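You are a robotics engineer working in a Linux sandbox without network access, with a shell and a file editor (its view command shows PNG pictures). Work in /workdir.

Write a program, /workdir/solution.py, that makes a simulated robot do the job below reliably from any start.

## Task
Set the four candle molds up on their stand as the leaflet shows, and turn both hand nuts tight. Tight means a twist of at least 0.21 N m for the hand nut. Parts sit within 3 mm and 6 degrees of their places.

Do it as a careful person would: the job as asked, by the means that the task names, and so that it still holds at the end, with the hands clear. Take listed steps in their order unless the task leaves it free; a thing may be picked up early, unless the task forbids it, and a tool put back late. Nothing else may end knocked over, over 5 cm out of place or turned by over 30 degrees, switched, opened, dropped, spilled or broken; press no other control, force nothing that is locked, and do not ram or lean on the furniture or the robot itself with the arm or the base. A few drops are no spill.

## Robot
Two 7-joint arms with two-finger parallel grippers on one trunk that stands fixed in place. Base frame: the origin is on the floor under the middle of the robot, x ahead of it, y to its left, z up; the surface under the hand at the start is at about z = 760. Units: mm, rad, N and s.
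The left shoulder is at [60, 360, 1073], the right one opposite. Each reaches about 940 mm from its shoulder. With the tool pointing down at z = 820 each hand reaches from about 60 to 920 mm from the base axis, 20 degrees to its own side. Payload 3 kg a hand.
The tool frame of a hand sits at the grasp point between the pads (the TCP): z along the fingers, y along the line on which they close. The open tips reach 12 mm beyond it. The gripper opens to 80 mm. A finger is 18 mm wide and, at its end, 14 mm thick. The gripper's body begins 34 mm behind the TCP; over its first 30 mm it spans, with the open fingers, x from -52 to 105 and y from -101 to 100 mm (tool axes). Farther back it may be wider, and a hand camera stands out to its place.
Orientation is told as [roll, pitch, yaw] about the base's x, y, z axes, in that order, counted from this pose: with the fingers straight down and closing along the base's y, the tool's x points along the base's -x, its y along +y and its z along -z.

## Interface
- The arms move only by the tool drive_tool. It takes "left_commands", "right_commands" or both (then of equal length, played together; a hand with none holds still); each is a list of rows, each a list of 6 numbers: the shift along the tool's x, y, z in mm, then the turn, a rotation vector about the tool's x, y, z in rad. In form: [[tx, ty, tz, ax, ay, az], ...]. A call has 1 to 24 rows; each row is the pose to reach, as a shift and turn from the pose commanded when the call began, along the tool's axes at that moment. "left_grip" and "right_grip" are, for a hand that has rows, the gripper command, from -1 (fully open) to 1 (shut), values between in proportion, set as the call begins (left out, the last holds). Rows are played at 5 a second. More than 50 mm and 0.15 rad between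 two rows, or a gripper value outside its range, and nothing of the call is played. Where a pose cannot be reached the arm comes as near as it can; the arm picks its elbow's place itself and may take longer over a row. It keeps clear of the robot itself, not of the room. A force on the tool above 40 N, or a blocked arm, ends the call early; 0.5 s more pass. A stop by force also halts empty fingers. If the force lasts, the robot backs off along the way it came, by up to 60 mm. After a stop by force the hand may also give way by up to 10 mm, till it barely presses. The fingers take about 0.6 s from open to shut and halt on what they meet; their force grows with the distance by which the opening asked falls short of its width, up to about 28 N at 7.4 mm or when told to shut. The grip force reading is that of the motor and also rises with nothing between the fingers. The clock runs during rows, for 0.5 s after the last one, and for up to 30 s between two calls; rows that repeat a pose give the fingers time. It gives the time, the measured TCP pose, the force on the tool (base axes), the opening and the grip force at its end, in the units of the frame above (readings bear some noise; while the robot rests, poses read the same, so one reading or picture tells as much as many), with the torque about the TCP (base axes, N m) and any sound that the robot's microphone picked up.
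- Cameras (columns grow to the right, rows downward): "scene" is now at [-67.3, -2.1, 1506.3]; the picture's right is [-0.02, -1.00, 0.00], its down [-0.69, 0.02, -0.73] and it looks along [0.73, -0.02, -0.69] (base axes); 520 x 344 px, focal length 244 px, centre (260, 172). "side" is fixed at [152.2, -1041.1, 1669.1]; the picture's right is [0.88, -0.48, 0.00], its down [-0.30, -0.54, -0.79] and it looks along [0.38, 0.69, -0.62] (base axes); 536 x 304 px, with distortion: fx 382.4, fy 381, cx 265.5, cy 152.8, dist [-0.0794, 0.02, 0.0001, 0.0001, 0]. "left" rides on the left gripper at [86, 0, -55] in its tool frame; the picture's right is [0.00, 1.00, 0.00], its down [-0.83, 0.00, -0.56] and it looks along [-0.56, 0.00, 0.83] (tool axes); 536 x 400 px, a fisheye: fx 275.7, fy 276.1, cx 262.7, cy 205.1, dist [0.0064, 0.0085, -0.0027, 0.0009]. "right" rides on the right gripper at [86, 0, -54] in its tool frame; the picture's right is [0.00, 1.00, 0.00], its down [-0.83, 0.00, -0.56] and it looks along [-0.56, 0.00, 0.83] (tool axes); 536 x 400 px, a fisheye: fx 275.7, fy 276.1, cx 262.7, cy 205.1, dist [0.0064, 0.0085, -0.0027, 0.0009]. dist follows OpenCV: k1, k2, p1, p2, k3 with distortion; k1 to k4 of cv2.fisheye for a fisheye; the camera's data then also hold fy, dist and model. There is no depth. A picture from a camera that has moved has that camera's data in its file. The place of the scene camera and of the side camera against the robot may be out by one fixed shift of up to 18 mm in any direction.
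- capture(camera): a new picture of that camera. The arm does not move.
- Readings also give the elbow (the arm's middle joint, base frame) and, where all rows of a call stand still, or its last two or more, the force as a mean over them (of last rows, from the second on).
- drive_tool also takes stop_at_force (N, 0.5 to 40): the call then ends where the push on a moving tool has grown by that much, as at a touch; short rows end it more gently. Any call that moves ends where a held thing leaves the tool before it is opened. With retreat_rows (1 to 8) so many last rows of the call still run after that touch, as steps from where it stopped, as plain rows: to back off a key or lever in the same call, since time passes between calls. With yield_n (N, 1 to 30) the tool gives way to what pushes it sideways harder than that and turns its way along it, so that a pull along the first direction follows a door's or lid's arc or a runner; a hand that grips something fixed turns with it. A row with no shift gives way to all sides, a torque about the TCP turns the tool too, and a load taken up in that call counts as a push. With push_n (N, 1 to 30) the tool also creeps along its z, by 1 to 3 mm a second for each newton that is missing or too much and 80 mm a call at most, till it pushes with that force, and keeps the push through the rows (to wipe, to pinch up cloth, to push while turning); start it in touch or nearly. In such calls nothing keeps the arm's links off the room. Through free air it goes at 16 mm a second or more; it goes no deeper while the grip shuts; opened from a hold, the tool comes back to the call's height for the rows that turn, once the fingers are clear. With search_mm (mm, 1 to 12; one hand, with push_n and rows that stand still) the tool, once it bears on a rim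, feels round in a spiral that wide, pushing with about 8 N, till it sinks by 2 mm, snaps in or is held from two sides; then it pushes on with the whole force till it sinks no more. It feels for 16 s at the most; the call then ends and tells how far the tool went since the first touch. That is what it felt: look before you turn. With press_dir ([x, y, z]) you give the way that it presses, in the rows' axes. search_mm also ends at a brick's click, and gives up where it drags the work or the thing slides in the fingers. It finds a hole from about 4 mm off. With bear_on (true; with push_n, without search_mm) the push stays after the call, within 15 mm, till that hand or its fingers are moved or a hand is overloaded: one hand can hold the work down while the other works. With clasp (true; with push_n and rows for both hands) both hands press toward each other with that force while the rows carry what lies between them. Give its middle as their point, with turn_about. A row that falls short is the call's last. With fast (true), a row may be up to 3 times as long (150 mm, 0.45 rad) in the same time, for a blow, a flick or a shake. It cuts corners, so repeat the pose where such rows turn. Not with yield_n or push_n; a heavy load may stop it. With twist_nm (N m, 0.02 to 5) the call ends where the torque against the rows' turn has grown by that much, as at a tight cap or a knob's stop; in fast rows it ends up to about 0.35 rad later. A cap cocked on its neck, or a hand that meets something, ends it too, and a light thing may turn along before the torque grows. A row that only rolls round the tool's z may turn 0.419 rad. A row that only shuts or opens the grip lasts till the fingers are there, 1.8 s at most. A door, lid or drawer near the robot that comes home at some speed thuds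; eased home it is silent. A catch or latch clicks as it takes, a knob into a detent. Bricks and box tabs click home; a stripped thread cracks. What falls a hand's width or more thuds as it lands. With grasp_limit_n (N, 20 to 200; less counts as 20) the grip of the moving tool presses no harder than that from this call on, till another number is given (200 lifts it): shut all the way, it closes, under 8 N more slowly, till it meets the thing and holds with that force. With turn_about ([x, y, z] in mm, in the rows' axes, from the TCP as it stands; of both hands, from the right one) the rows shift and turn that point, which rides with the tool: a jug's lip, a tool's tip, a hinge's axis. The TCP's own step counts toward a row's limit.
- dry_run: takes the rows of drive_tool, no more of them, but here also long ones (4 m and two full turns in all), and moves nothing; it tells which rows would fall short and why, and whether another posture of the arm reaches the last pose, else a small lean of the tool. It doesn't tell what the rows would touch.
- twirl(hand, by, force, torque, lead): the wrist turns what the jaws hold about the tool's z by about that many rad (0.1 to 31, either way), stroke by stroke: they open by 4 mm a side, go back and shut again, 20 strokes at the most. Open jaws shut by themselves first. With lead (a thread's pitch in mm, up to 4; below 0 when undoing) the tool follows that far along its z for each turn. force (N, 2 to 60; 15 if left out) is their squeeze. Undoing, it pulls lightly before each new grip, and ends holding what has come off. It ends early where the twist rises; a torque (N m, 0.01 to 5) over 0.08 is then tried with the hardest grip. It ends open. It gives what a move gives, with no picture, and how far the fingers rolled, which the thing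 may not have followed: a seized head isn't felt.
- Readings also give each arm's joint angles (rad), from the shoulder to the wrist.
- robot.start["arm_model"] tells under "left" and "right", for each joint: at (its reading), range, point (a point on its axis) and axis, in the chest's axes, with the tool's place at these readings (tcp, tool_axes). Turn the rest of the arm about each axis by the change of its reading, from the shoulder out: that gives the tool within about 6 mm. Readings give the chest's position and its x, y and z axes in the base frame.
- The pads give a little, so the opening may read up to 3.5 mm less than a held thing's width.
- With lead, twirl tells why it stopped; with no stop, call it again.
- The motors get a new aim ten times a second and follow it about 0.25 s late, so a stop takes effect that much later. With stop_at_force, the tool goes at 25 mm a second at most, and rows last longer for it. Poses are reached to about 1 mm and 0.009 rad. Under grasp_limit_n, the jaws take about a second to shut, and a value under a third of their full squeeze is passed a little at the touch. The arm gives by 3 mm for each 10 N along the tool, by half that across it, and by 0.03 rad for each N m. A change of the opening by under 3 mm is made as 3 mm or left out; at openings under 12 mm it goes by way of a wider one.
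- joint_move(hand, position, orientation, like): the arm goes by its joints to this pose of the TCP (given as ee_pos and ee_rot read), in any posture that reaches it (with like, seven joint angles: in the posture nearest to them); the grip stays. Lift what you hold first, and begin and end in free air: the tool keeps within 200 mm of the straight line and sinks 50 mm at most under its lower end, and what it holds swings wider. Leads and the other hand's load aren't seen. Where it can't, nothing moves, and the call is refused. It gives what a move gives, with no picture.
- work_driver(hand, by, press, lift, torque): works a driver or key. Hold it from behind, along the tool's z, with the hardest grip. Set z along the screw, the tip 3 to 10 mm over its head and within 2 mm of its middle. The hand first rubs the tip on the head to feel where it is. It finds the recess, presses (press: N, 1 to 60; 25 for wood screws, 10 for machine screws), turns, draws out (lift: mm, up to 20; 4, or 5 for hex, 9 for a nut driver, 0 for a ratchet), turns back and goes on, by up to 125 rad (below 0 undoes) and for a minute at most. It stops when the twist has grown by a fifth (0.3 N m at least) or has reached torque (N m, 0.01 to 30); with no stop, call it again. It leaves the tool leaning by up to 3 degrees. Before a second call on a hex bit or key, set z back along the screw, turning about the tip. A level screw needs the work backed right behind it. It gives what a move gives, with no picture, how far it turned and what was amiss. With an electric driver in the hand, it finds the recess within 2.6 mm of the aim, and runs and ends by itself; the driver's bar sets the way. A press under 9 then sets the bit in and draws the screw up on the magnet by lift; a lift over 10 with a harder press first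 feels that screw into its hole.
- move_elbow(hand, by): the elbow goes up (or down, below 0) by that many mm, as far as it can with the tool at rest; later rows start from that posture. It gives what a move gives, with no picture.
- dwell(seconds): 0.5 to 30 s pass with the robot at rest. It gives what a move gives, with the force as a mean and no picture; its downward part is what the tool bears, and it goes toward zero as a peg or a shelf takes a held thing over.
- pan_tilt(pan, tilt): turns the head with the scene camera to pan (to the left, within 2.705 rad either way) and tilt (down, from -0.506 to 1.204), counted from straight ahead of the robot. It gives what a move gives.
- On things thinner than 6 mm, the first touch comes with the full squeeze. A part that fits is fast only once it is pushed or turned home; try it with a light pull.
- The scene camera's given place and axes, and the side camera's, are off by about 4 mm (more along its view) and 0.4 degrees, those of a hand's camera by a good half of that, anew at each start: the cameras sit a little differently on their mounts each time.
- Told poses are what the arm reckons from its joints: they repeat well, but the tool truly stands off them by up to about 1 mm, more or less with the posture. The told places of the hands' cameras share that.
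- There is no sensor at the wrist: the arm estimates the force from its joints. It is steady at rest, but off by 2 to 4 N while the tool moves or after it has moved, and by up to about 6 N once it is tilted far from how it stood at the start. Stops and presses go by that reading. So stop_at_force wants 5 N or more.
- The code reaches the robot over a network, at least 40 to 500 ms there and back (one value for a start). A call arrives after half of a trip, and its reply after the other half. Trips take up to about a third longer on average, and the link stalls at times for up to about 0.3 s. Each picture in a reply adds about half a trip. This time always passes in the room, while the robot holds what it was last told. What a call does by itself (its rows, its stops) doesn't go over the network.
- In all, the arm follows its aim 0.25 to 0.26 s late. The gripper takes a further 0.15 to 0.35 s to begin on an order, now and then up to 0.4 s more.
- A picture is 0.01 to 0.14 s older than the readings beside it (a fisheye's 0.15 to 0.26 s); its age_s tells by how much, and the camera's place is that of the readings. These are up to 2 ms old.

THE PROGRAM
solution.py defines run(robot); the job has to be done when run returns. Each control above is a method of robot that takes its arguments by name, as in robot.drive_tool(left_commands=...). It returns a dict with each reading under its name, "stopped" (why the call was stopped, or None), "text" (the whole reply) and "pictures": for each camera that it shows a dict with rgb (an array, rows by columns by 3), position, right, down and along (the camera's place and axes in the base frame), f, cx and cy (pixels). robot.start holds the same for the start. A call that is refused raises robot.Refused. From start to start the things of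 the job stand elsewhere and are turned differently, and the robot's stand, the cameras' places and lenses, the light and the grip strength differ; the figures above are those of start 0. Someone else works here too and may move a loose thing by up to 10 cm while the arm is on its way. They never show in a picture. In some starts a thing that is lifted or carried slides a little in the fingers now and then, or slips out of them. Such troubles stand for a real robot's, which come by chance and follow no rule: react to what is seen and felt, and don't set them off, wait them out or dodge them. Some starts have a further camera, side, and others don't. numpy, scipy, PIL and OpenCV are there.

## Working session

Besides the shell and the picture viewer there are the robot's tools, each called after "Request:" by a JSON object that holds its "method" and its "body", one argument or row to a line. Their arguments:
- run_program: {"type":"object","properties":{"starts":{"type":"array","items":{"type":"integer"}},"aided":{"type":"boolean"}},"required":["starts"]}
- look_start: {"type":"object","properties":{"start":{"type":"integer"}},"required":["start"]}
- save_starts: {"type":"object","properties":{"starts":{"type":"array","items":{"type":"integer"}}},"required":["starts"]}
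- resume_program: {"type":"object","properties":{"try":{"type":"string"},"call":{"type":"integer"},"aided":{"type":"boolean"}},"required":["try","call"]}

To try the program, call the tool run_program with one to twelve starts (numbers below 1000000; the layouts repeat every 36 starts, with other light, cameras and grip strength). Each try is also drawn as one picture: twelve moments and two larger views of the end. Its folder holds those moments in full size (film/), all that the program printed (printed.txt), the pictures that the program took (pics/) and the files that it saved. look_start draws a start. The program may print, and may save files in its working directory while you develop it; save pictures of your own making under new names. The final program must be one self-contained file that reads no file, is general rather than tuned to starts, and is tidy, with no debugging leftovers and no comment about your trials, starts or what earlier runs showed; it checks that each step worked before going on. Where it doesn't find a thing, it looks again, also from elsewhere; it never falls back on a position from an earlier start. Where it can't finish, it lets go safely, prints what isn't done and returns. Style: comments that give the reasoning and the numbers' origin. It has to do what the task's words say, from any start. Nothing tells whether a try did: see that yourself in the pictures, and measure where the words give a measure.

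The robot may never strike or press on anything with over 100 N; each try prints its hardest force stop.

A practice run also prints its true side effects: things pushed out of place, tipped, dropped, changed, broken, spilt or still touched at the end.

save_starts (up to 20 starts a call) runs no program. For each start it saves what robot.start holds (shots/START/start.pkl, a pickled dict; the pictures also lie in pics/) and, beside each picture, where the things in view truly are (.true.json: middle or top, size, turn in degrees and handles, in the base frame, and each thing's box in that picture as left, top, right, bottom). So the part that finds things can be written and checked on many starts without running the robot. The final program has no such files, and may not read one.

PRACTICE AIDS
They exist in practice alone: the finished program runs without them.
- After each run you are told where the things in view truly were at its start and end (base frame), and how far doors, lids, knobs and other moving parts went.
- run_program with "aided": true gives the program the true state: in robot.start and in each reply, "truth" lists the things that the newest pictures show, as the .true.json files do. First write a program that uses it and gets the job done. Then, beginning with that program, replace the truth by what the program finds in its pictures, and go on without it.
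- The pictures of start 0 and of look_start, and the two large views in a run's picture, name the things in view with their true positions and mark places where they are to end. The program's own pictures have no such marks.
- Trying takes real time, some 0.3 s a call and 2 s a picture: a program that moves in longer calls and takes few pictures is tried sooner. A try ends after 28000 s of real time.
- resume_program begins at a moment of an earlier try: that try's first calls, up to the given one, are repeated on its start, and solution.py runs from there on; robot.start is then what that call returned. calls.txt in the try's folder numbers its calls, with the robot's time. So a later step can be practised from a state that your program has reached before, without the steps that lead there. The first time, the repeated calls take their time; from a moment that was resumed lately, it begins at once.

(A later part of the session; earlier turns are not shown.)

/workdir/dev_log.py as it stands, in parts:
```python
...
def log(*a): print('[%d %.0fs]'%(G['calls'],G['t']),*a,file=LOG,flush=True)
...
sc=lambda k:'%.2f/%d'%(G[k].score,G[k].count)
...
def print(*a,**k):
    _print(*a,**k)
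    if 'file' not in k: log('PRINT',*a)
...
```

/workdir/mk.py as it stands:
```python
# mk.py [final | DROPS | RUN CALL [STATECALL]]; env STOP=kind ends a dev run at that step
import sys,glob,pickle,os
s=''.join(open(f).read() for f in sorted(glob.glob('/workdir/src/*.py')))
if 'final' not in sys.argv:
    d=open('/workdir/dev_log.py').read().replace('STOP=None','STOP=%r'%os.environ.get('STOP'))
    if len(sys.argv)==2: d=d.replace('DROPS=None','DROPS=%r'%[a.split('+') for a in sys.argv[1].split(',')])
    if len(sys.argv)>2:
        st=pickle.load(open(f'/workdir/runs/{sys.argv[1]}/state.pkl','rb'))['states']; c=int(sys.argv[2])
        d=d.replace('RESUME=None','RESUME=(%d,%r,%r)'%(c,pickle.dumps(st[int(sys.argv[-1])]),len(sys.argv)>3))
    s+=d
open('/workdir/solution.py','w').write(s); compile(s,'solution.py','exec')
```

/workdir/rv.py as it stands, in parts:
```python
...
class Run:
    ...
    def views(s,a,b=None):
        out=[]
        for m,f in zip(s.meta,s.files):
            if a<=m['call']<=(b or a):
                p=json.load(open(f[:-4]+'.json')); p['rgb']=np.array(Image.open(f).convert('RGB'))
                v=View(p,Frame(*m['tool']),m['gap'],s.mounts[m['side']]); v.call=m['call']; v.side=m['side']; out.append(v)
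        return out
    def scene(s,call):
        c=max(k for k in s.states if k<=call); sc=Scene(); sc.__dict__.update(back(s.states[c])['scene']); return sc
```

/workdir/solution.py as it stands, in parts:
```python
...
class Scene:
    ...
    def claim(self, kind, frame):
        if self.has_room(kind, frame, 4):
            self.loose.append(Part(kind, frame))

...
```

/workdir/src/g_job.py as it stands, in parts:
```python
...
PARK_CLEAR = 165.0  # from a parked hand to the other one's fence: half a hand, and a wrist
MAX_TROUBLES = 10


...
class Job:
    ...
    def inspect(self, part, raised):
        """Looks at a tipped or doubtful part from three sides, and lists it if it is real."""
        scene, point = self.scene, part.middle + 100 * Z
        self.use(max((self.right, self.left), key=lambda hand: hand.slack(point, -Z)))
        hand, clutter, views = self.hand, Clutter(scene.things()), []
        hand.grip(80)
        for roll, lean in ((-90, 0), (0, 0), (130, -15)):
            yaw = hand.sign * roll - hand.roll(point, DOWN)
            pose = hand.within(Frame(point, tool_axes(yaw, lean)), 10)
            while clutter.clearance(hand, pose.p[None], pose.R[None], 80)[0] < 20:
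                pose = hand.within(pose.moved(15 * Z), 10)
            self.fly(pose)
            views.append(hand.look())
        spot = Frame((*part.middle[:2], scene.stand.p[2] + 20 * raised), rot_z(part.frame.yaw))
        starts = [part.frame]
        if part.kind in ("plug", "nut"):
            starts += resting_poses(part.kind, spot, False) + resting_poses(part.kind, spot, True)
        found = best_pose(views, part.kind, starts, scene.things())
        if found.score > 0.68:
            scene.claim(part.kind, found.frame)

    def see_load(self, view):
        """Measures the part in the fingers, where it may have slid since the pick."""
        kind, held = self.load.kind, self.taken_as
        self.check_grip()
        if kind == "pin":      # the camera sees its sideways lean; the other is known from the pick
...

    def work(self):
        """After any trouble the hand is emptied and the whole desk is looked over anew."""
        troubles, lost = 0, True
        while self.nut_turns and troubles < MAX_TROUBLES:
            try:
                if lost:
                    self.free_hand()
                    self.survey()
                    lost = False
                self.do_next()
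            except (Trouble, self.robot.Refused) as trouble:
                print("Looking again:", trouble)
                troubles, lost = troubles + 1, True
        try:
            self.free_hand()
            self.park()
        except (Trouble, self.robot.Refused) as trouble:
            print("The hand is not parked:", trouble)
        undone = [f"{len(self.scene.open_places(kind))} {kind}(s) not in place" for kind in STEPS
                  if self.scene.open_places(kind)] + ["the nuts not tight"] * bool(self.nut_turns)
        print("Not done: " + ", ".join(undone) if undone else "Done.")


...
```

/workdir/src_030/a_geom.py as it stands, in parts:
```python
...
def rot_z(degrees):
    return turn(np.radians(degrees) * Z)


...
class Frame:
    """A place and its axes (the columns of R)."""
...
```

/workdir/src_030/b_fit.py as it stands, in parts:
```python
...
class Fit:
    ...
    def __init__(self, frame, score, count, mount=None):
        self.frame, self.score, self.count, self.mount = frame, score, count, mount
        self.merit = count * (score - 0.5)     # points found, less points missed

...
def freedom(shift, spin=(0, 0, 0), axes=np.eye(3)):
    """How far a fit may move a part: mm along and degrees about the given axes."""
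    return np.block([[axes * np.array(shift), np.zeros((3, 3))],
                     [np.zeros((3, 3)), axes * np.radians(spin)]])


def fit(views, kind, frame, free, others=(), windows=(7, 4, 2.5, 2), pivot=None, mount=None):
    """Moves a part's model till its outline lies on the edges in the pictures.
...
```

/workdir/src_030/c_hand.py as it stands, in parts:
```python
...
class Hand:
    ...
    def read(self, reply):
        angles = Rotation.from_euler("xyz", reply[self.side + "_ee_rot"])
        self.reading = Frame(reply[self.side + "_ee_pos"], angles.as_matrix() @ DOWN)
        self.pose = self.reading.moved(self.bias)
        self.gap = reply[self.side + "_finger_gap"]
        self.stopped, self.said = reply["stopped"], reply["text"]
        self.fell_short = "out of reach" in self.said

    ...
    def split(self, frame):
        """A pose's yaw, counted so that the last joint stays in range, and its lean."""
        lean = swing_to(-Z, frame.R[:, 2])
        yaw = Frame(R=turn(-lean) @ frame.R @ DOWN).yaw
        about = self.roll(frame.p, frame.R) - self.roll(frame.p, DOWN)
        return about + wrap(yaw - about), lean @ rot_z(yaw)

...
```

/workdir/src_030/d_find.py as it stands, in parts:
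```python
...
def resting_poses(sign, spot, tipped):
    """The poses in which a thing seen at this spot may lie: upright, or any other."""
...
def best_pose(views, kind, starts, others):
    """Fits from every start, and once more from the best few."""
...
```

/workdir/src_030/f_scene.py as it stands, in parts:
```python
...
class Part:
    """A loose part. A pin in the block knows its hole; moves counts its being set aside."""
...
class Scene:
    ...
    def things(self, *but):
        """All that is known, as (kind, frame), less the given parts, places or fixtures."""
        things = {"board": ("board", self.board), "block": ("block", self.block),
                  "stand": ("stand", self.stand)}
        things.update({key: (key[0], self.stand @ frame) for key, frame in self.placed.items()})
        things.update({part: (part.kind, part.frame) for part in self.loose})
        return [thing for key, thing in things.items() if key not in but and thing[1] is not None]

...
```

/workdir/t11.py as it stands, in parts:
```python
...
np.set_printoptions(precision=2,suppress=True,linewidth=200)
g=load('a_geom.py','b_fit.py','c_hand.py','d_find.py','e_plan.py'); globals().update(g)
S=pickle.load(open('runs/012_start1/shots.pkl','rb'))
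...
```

View /workdir/o.png

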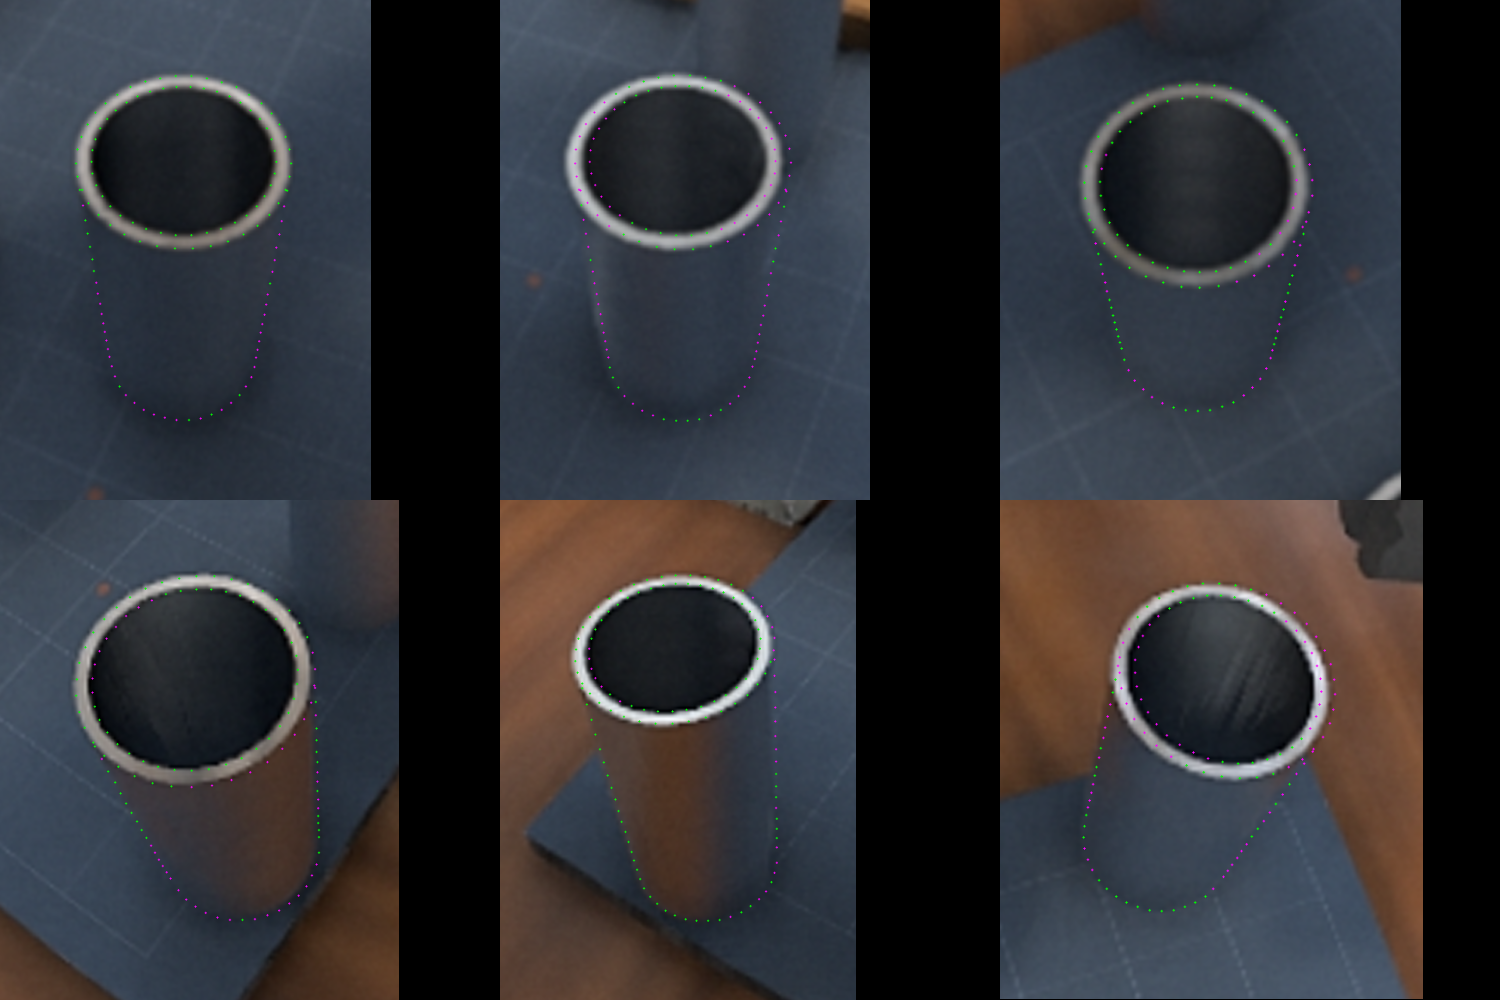

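```bash
cd /workdir && cat > t41.py <<'E'
from rv import *
import re
def each(views,kind,frame,others):
    fs=[fit([v],kind,frame,freedom((0.7,0.7,0.7)),others,(3,2)) for v in views]
    n=sum(f.count for f in fs); m=sum(f.merit for f in fs); return m/max(n,1)+.5,m
for name in sys.argv[1:]:
    r=Run(name); L=open(r.d+'/log.txt').read().split('\n'); seen=[]
    for l in L:
        m=re.match(r'\[(\d+) \d+s\]\s+inspect (\w+) \[([^\]]*)\] (\d+) (\w+) ([\d.]+)/(\d+)',l)
        if not m or m[2] in('pin','bar'): continue
        call,kind,p,tilt,raised=int(m[1]),m[2],np.array(m[3].split(),float),int(m[4]),m[5]=='True'
        if float(m[6])<0.45 or sum(np.linalg.norm(p-q)<8 for q in seen)>1: continue
        seen.append(p)
        vs=r.views(call-20,call)[-3:]
        try: sc=r.scene(max(call,min(r.states)))
        except Exception: continue
        others=[t for t in sc.things() if t[0] in('board','stand','block') or np.linalg.norm(Part(*t).middle-p)>15]
        spot=Frame((*p[:2],sc.stand.p[2]+20*raised))
        if kind=='tube': st=[spot] if tilt<1 else [s for h in range(0,180,10) for s in resting_poses('lying tube',Frame(p-12*Z,rot_z(h)),True)]
        else: st=resting_poses(kind,spot,False)+resting_poses(kind,spot,True)
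        f=best_pose(vs,kind,st,others); s,mm=each(vs,kind,f.frame,others)
        print(name,kind,p,tilt,'logged',m[6],m[7],'| now %.2f/%d merit %.0f | each %.2f merit %.0f'%(f.score,f.count,f.merit,s,mm),flush=True)
E
(python3 t41.py 030_start183 030_start184 030_start192 022_start161 > a.txt &  python3 t41.py 030_start190 030_start199 021_start137 030_start180 > b.txt; wait); cat a.txt b.txt
```

```text
030_start183 plug [565.2 114.  778.5] 30 logged 0.76 353 | now 0.76/353 merit 91 | each 0.90 merit 142
030_start183 plug [666.  214.6 778.1] 35 logged 0.74 326 | now 0.74/326 merit 77 | each 0.97 merit 153
030_start183 tube [858.5 183.8 812.4] 0 logged 0.62 387 | now 0.62/387 merit 46 | each 0.91 merit 160
030_start183 tube [925.3 -19.8 778.3] 99 logged 0.62 163 | now 0.69/156 merit 30 | each 0.71 merit 33
030_start183 tube [ 677.9 -149.8  787.8] 88 logged 0.65 123 | now 0.60/214 merit 22 | each 0.62 merit 25
030_start183 tube [920.6 -89.4 787.1] 92 logged 0.59 260 | now 0.60/263 merit 27 | each 0.62 merit 30
030_start183 tube [858.8 183.7 812.6] 0 logged 0.67 387 | now 0.67/387 merit 67 | each 0.90 merit 155
030_start183 tube [779.6 166.9 812.3] 0 logged 0.68 387 | now 0.68/387 merit 69 | each 0.89 merit 152
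030_start183 tube [921.3 -87.7 786.4] 96 logged 0.60 262 | now 0.61/262 merit 28 | each 0.61 merit 28
030_start183 tube [924.5 -20.2 780. ] 98 logged 0.57 165 | now 0.70/158 merit 32 | each 0.72 merit 35
030_start183 tube [ 677.9 -150.7  787.9] 88 logged 0.57 121 | now 0.55/214 merit 10 | each 0.54 merit 8
030_start183 tube [779.5 167.3 812.2] 0 logged 0.66 386 | now 0.66/386 merit 63 | each 0.88 merit 146
030_start183 tube [918.9 -24.2 786.4] 90 logged 0.63 157 | now 0.60/204 merit 21 | each 0.64 merit 30
030_start183 tube [ 678.3 -182.2  783.1] 81 logged 0.46 130 | now 0.51/140 merit 1 | each 0.50 merit 0
030_start184 plug [565.7 -83.1 781.7] 32 logged 0.87 360 | now 0.86/360 merit 130 | each 0.86 merit 130
030_start184 plug [676.5 -18.8 795. ] 16 logged 0.46 220 | now 0.45/222 merit -12 | each 0.44 merit -13
030_start184 plug [663.7 -20.  790.6] 140 logged 0.50 122 | now 0.36/264 merit -38 | each 0.35 merit -39
030_start184 plug [677.6 -16.6 787.6] 125 logged 0.58 119 | now 0.46/223 merit -8 | each 0.47 merit -7
030_start192 nut [ 557.8 -145.9  775.9] 93 logged 0.75 287 | now 0.73/286 merit 67 | each 0.74 merit 70
030_start192 nut [ 558.1 -145.9  775.8] 94 logged 0.70 288 | now 0.69/289 merit 55 | each 0.70 merit 59
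022_start161 plug [846.8 316.  780.5] 31 logged 0.93 324 | now 0.93/324 merit 140 | each 0.94 merit 142
022_start161 nut [ 684.  -434.7  772.7] 51 logged 0.88 251 | now 0.88/251 merit 96 | each 0.88 merit 94
022_start161 tube [897.7 164.  791. ] 90 logged 0.72 227 | now 0.90/116 merit 46 | each 0.88 merit 44
022_start161 nut [ 684.  -435.   772.5] 50 logged 0.88 251 | now 0.89/251 merit 98 | each 0.88 merit 96
022_start161 tube [882.6 161.7 791.4] 90 logged 0.80 273 | now 0.79/192 merit 55 | each 0.81 merit 59
030_start190 tube [778.9  62.8 811.2] 0 logged 0.63 389 | now 0.63/389 merit 50 | each 0.80 merit 118
030_start190 tube [919.6 -42.7 781.7] 85 logged 0.55 246 | now 0.59/243 merit 22 | each 0.59 merit 23
030_start190 tube [ 919.1 -138.8  783.6] 94 logged 0.48 273 | now 0.55/271 merit 13 | each 0.54 merit 12
030_start190 tube [ 676.  -199.3  790.7] 89 logged 0.55 150 | now 0.53/216 merit 6 | each 0.55 merit 10
030_start190 tube [783.5 -11.  811.6] 0 logged 0.87 388 | now 0.87/388 merit 143 | each 0.90 merit 157
030_start190 tube [778.9  62.7 811.5] 0 logged 0.57 389 | now 0.57/389 merit 26 | each 0.80 merit 117
030_start190 tube [919.3 -42.6 782.7] 86 logged 0.57 252 | now 0.58/252 merit 19 | each 0.55 merit 12
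030_start190 tube [ 918.9 -139.4  785.6] 95 logged 0.50 275 | now 0.58/216 merit 18 | each 0.62 merit 25
030_start190 tube [ 676.1 -200.7  790.7] 89 logged 0.55 167 | now 0.56/216 merit 12 | each 0.55 merit 10
030_start190 tube [ 676.5 -231.8  785. ] 81 logged 0.46 108 | now 0.47/164 merit -5 | each 0.45 merit -8
030_start190 tube [ 676.2 -232.8  784.8] 79 logged 0.45 144 | now 0.47/93 merit -2 | each 0.44 merit -5
030_start199 plug [635.5 216.  779.4] 32 logged 0.94 331 | now 0.94/331 merit 146 | each 0.93 merit 142
030_start199 nut [ 657.  -538.8  775.6] 90 logged 0.84 283 | now 0.84/283 merit 95 | each 0.84 merit 98
030_start199 nut [ 656.8 -539.   775.2] 91 logged 0.86 282 | now 0.86/282 merit 102 | each 0.87 merit 104
030_start199 nut [ 686.8 -209.9  781.8] 41 logged 0.49 159 | now 0.47/153 merit -5 | each 0.46 merit -6
030_start199 nut [804.3 -29.5 802.2] 0 logged 0.52 63 | now 0.70/37 merit 8 | each 0.71 merit 8
030_start199 nut [ 819.7 -148.2  807.4] 81 logged 0.47 66 | now 0.45/67 merit -3 | each 0.46 merit -2
030_start199 nut [ 654.8 -214.   774.4] 17 logged 0.49 206 | now 0.49/134 merit -2 | each 0.47 merit -4
030_start199 nut [ 687.4 -210.5  780.1] 36 logged 0.45 146 | now 0.45/146 merit -7 | each 0.45 merit -6
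030_start199 nut [ 768.6 -190.4  799.9] 25 logged 0.46 102 | now 0.45/102 merit -5 | each 0.49 merit -1
030_start199 nut [811.2 -42.8 804.2] 82 logged 0.57 35 | now 0.46/37 merit -1 | each 0.49 merit -0
030_start199 nut [ 650.5 -211.3  777.2] 78 logged 0.46 238 | now 0.46/238 merit -9 | each 0.48 merit -4
030_start199 nut [ 684.  -216.7  777.7] 103 logged 0.46 160 | now 0.44/160 merit -9 | each 0.42 merit -14
030_start199 nut [ 908.5 -217.8  772.2] 75 logged 0.61 137 | now 0.65/139 merit 20 | each 0.64 merit 19
030_start199 nut [ 650.2 -212.1  784.3] 70 logged 0.46 239 | now 0.46/239 merit -10 | each 0.51 merit 3
030_start199 nut [ 909.5 -214.6  769.6] 73 logged 0.71 95 | now 0.44/261 merit -15 | each 0.44 merit -15
021_start137 plug [742.2 213.8 781.9] 45 logged 0.94 363 | now 0.93/363 merit 156 | each 0.94 merit 160
021_start137 plug [742.6 213.6 781.9] 45 logged 0.92 361 | now 0.92/361 merit 152 | each 0.93 merit 153
021_start137 tube [920.4  13.6 781.7] 102 logged 0.45 207 | now 0.55/215 merit 12 | each 0.57 merit 16
021_start137 tube [ 676.3 -148.4  792.2] 86 logged 0.47 184 | now 0.44/272 merit -17 | each 0.42 merit -21
021_start137 tube [859.2  75.2 792.2] 88 logged 0.71 324 | now 0.83/324 merit 107 | each 0.86 merit 117
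021_start137 tube [859.3  75.3 792. ] 89 logged 0.72 324 | now 0.84/324 merit 110 | each 0.86 merit 116
030_start180 tube [716.3  69.9 792. ] 89 logged 0.77 216 | now 0.77/216 merit 59 | each 0.81 merit 66
```

```bash
cd /workdir && cat ed.py && python3 - <<'E'
def sub(f,a,b):
    p='/workdir/src/'+f; s=open(p).read(); assert s.count(a)==1,(f,a,s.count(a)); open(p,'w').write(s.replace(a,b))
sub('g_job.py','''        found = best_pose(views, part.kind, starts, scene.things())
        if found.score > 0.68:
            scene.claim(part.kind, found.frame)
''','''        found = best_pose(views, part.kind, starts, scene.things())
        # The arm's postures disagree by up to 1 mm, so each picture is scored by itself. Chance
        # edges of other things bring a merit of up to 35, a real part one of 50 to 160.
        play = freedom((0.7, 0.7, 0.7))
        if sum(fit([view], part.kind, found.frame, play, scene.things(), (3, 2)).merit
               for view in views) > 40:
            scene.claim(part.kind, found.frame)
''')
sub('b_fit.py','''        self.merit = count * (score - 0.5)     # points found, less points missed''','''        self.merit = count * (score - 0.5)     # a point found adds 1/2, a point missed takes it''')
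sub('g_job.py','''MAX_TROUBLES = 10
''','''MAX_TROUBLES = 7    # at one stage of the job; a fallen part may need a push or two and a regrasp
''')
sub('g_job.py','''    def work(self):
        """After any trouble the hand is emptied and the whole desk is looked over anew."""
        troubles, lost = 0, True
        while self.nut_turns and troubles < MAX_TROUBLES:
''','''    def stage(self):
        return len(self.scene.placed), len(self.nut_turns)

    def work(self):
        """After any trouble the hand is emptied and the whole desk is looked over anew."""
        troubles, lost = [], True
        while self.nut_turns and troubles.count(self.stage()) < MAX_TROUBLES:
''')
sub('g_job.py','''                troubles, lost = troubles + 1, True
''','''                troubles, lost = troubles + [self.stage()], True
''')
E
python3 mk.py final; head -20 solution.py; awk 'length>100' solution.py; python3 -m pyflakes solution.py 2>&1 | head; python3 - <<'E'
import re,ast
s=open('/workdir/solution.py').read()
t=ast.parse(s)
names=set()
for n in ast.walk(t):
    if isinstance(n,(ast.FunctionDef,ast.ClassDef)): names.add(n.name)
    if isinstance(n,ast.Name) and isinstance(n.ctx,ast.Store): names.add(n.id)
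    if isinstance(n,ast.Attribute) and isinstance(n.ctx,ast.Store): names.add(n.attr)
print([n for n in names if len(re.findall(r'\b'+n+r'\b',s))<2])
E
ls src
```

```text
def sub(p,old,new):
    p='/workdir/src/'+p; s=open(p).read(); assert s.count(old)==1,(p,old,s.count(old)); open(p,'w').write(s.replace(old,new))
def between(p,a,b,new):
    p='/workdir/src/'+p; s=open(p).read(); i=s.index(a); j=s.index(b,i) if b else len(s); open(p,'w').write(s[:i]+new+s[j:])
import copy

import cv2
import numpy as np
from scipy import ndimage
from scipy.spatial import cKDTree
from scipy.spatial.transform import Rotation

# ---------------------------------------------------------------------------
# Sizes of the kit in mm, measured in close pictures of the hand cameras.
# Every part has its origin at the middle of its foot; long parts lie along y.
# ---------------------------------------------------------------------------
DESK_Z = 760.0              # as the task gives it; the board's fit refines it
BOARD = (165.0, 365.0, 12.0)
BLOCK, BLOCK_AT = (43.0, 47.5, 28.0), (95.0, -242.5, 12.0)    # the pins' block, fixed on it
BLOCK_HOLES = [(x, y, 4.0) for x in (-25, 25) for y in (-27.5, 27.5)]    # their floors
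BASE = (45.0, 160.0, 18.0)  # the stand's base: half width, half length, height
BASE_FEET = 5.0
RING_Y = (96.0, 32.0, -32.0, -96.0)
RING_IN, RING_OUT, RING_TOP = 20.6, 24.0, 26.2
python3.13: No module named pyflakes
['__matmul__']
a_geom.py
b_fit.py
c_hand.py
d_find.py
e_plan.py
f_scene.py
g_job.py
```

```bash
cd /workdir && python3 - <<'E'
p='/workdir/src/a_geom.py'; s=open(p).read()
s='''"""Sets four candle molds up on their stand and turns both hand nuts tight.

The leaflet's order is plugs, wick pins, tubes, clamp bar, hand nuts. Everything is found with
the two hand cameras, by fitting a model's outline to their pictures. Each part is measured
before the grasp, in the fingers and in its place, and is set down by touch. After any trouble
the hand is emptied, the desk is looked over anew, and the job goes on from what is seen.
"""
'''+s
open(p,'w').write(s)
E
python3 mk.py final; cp -r src src_031; cp solution.py final_031.py; md5sum solution.py
```

```text
c0b892d9d4a48e4f7c4c74d090007349  solution.py
```

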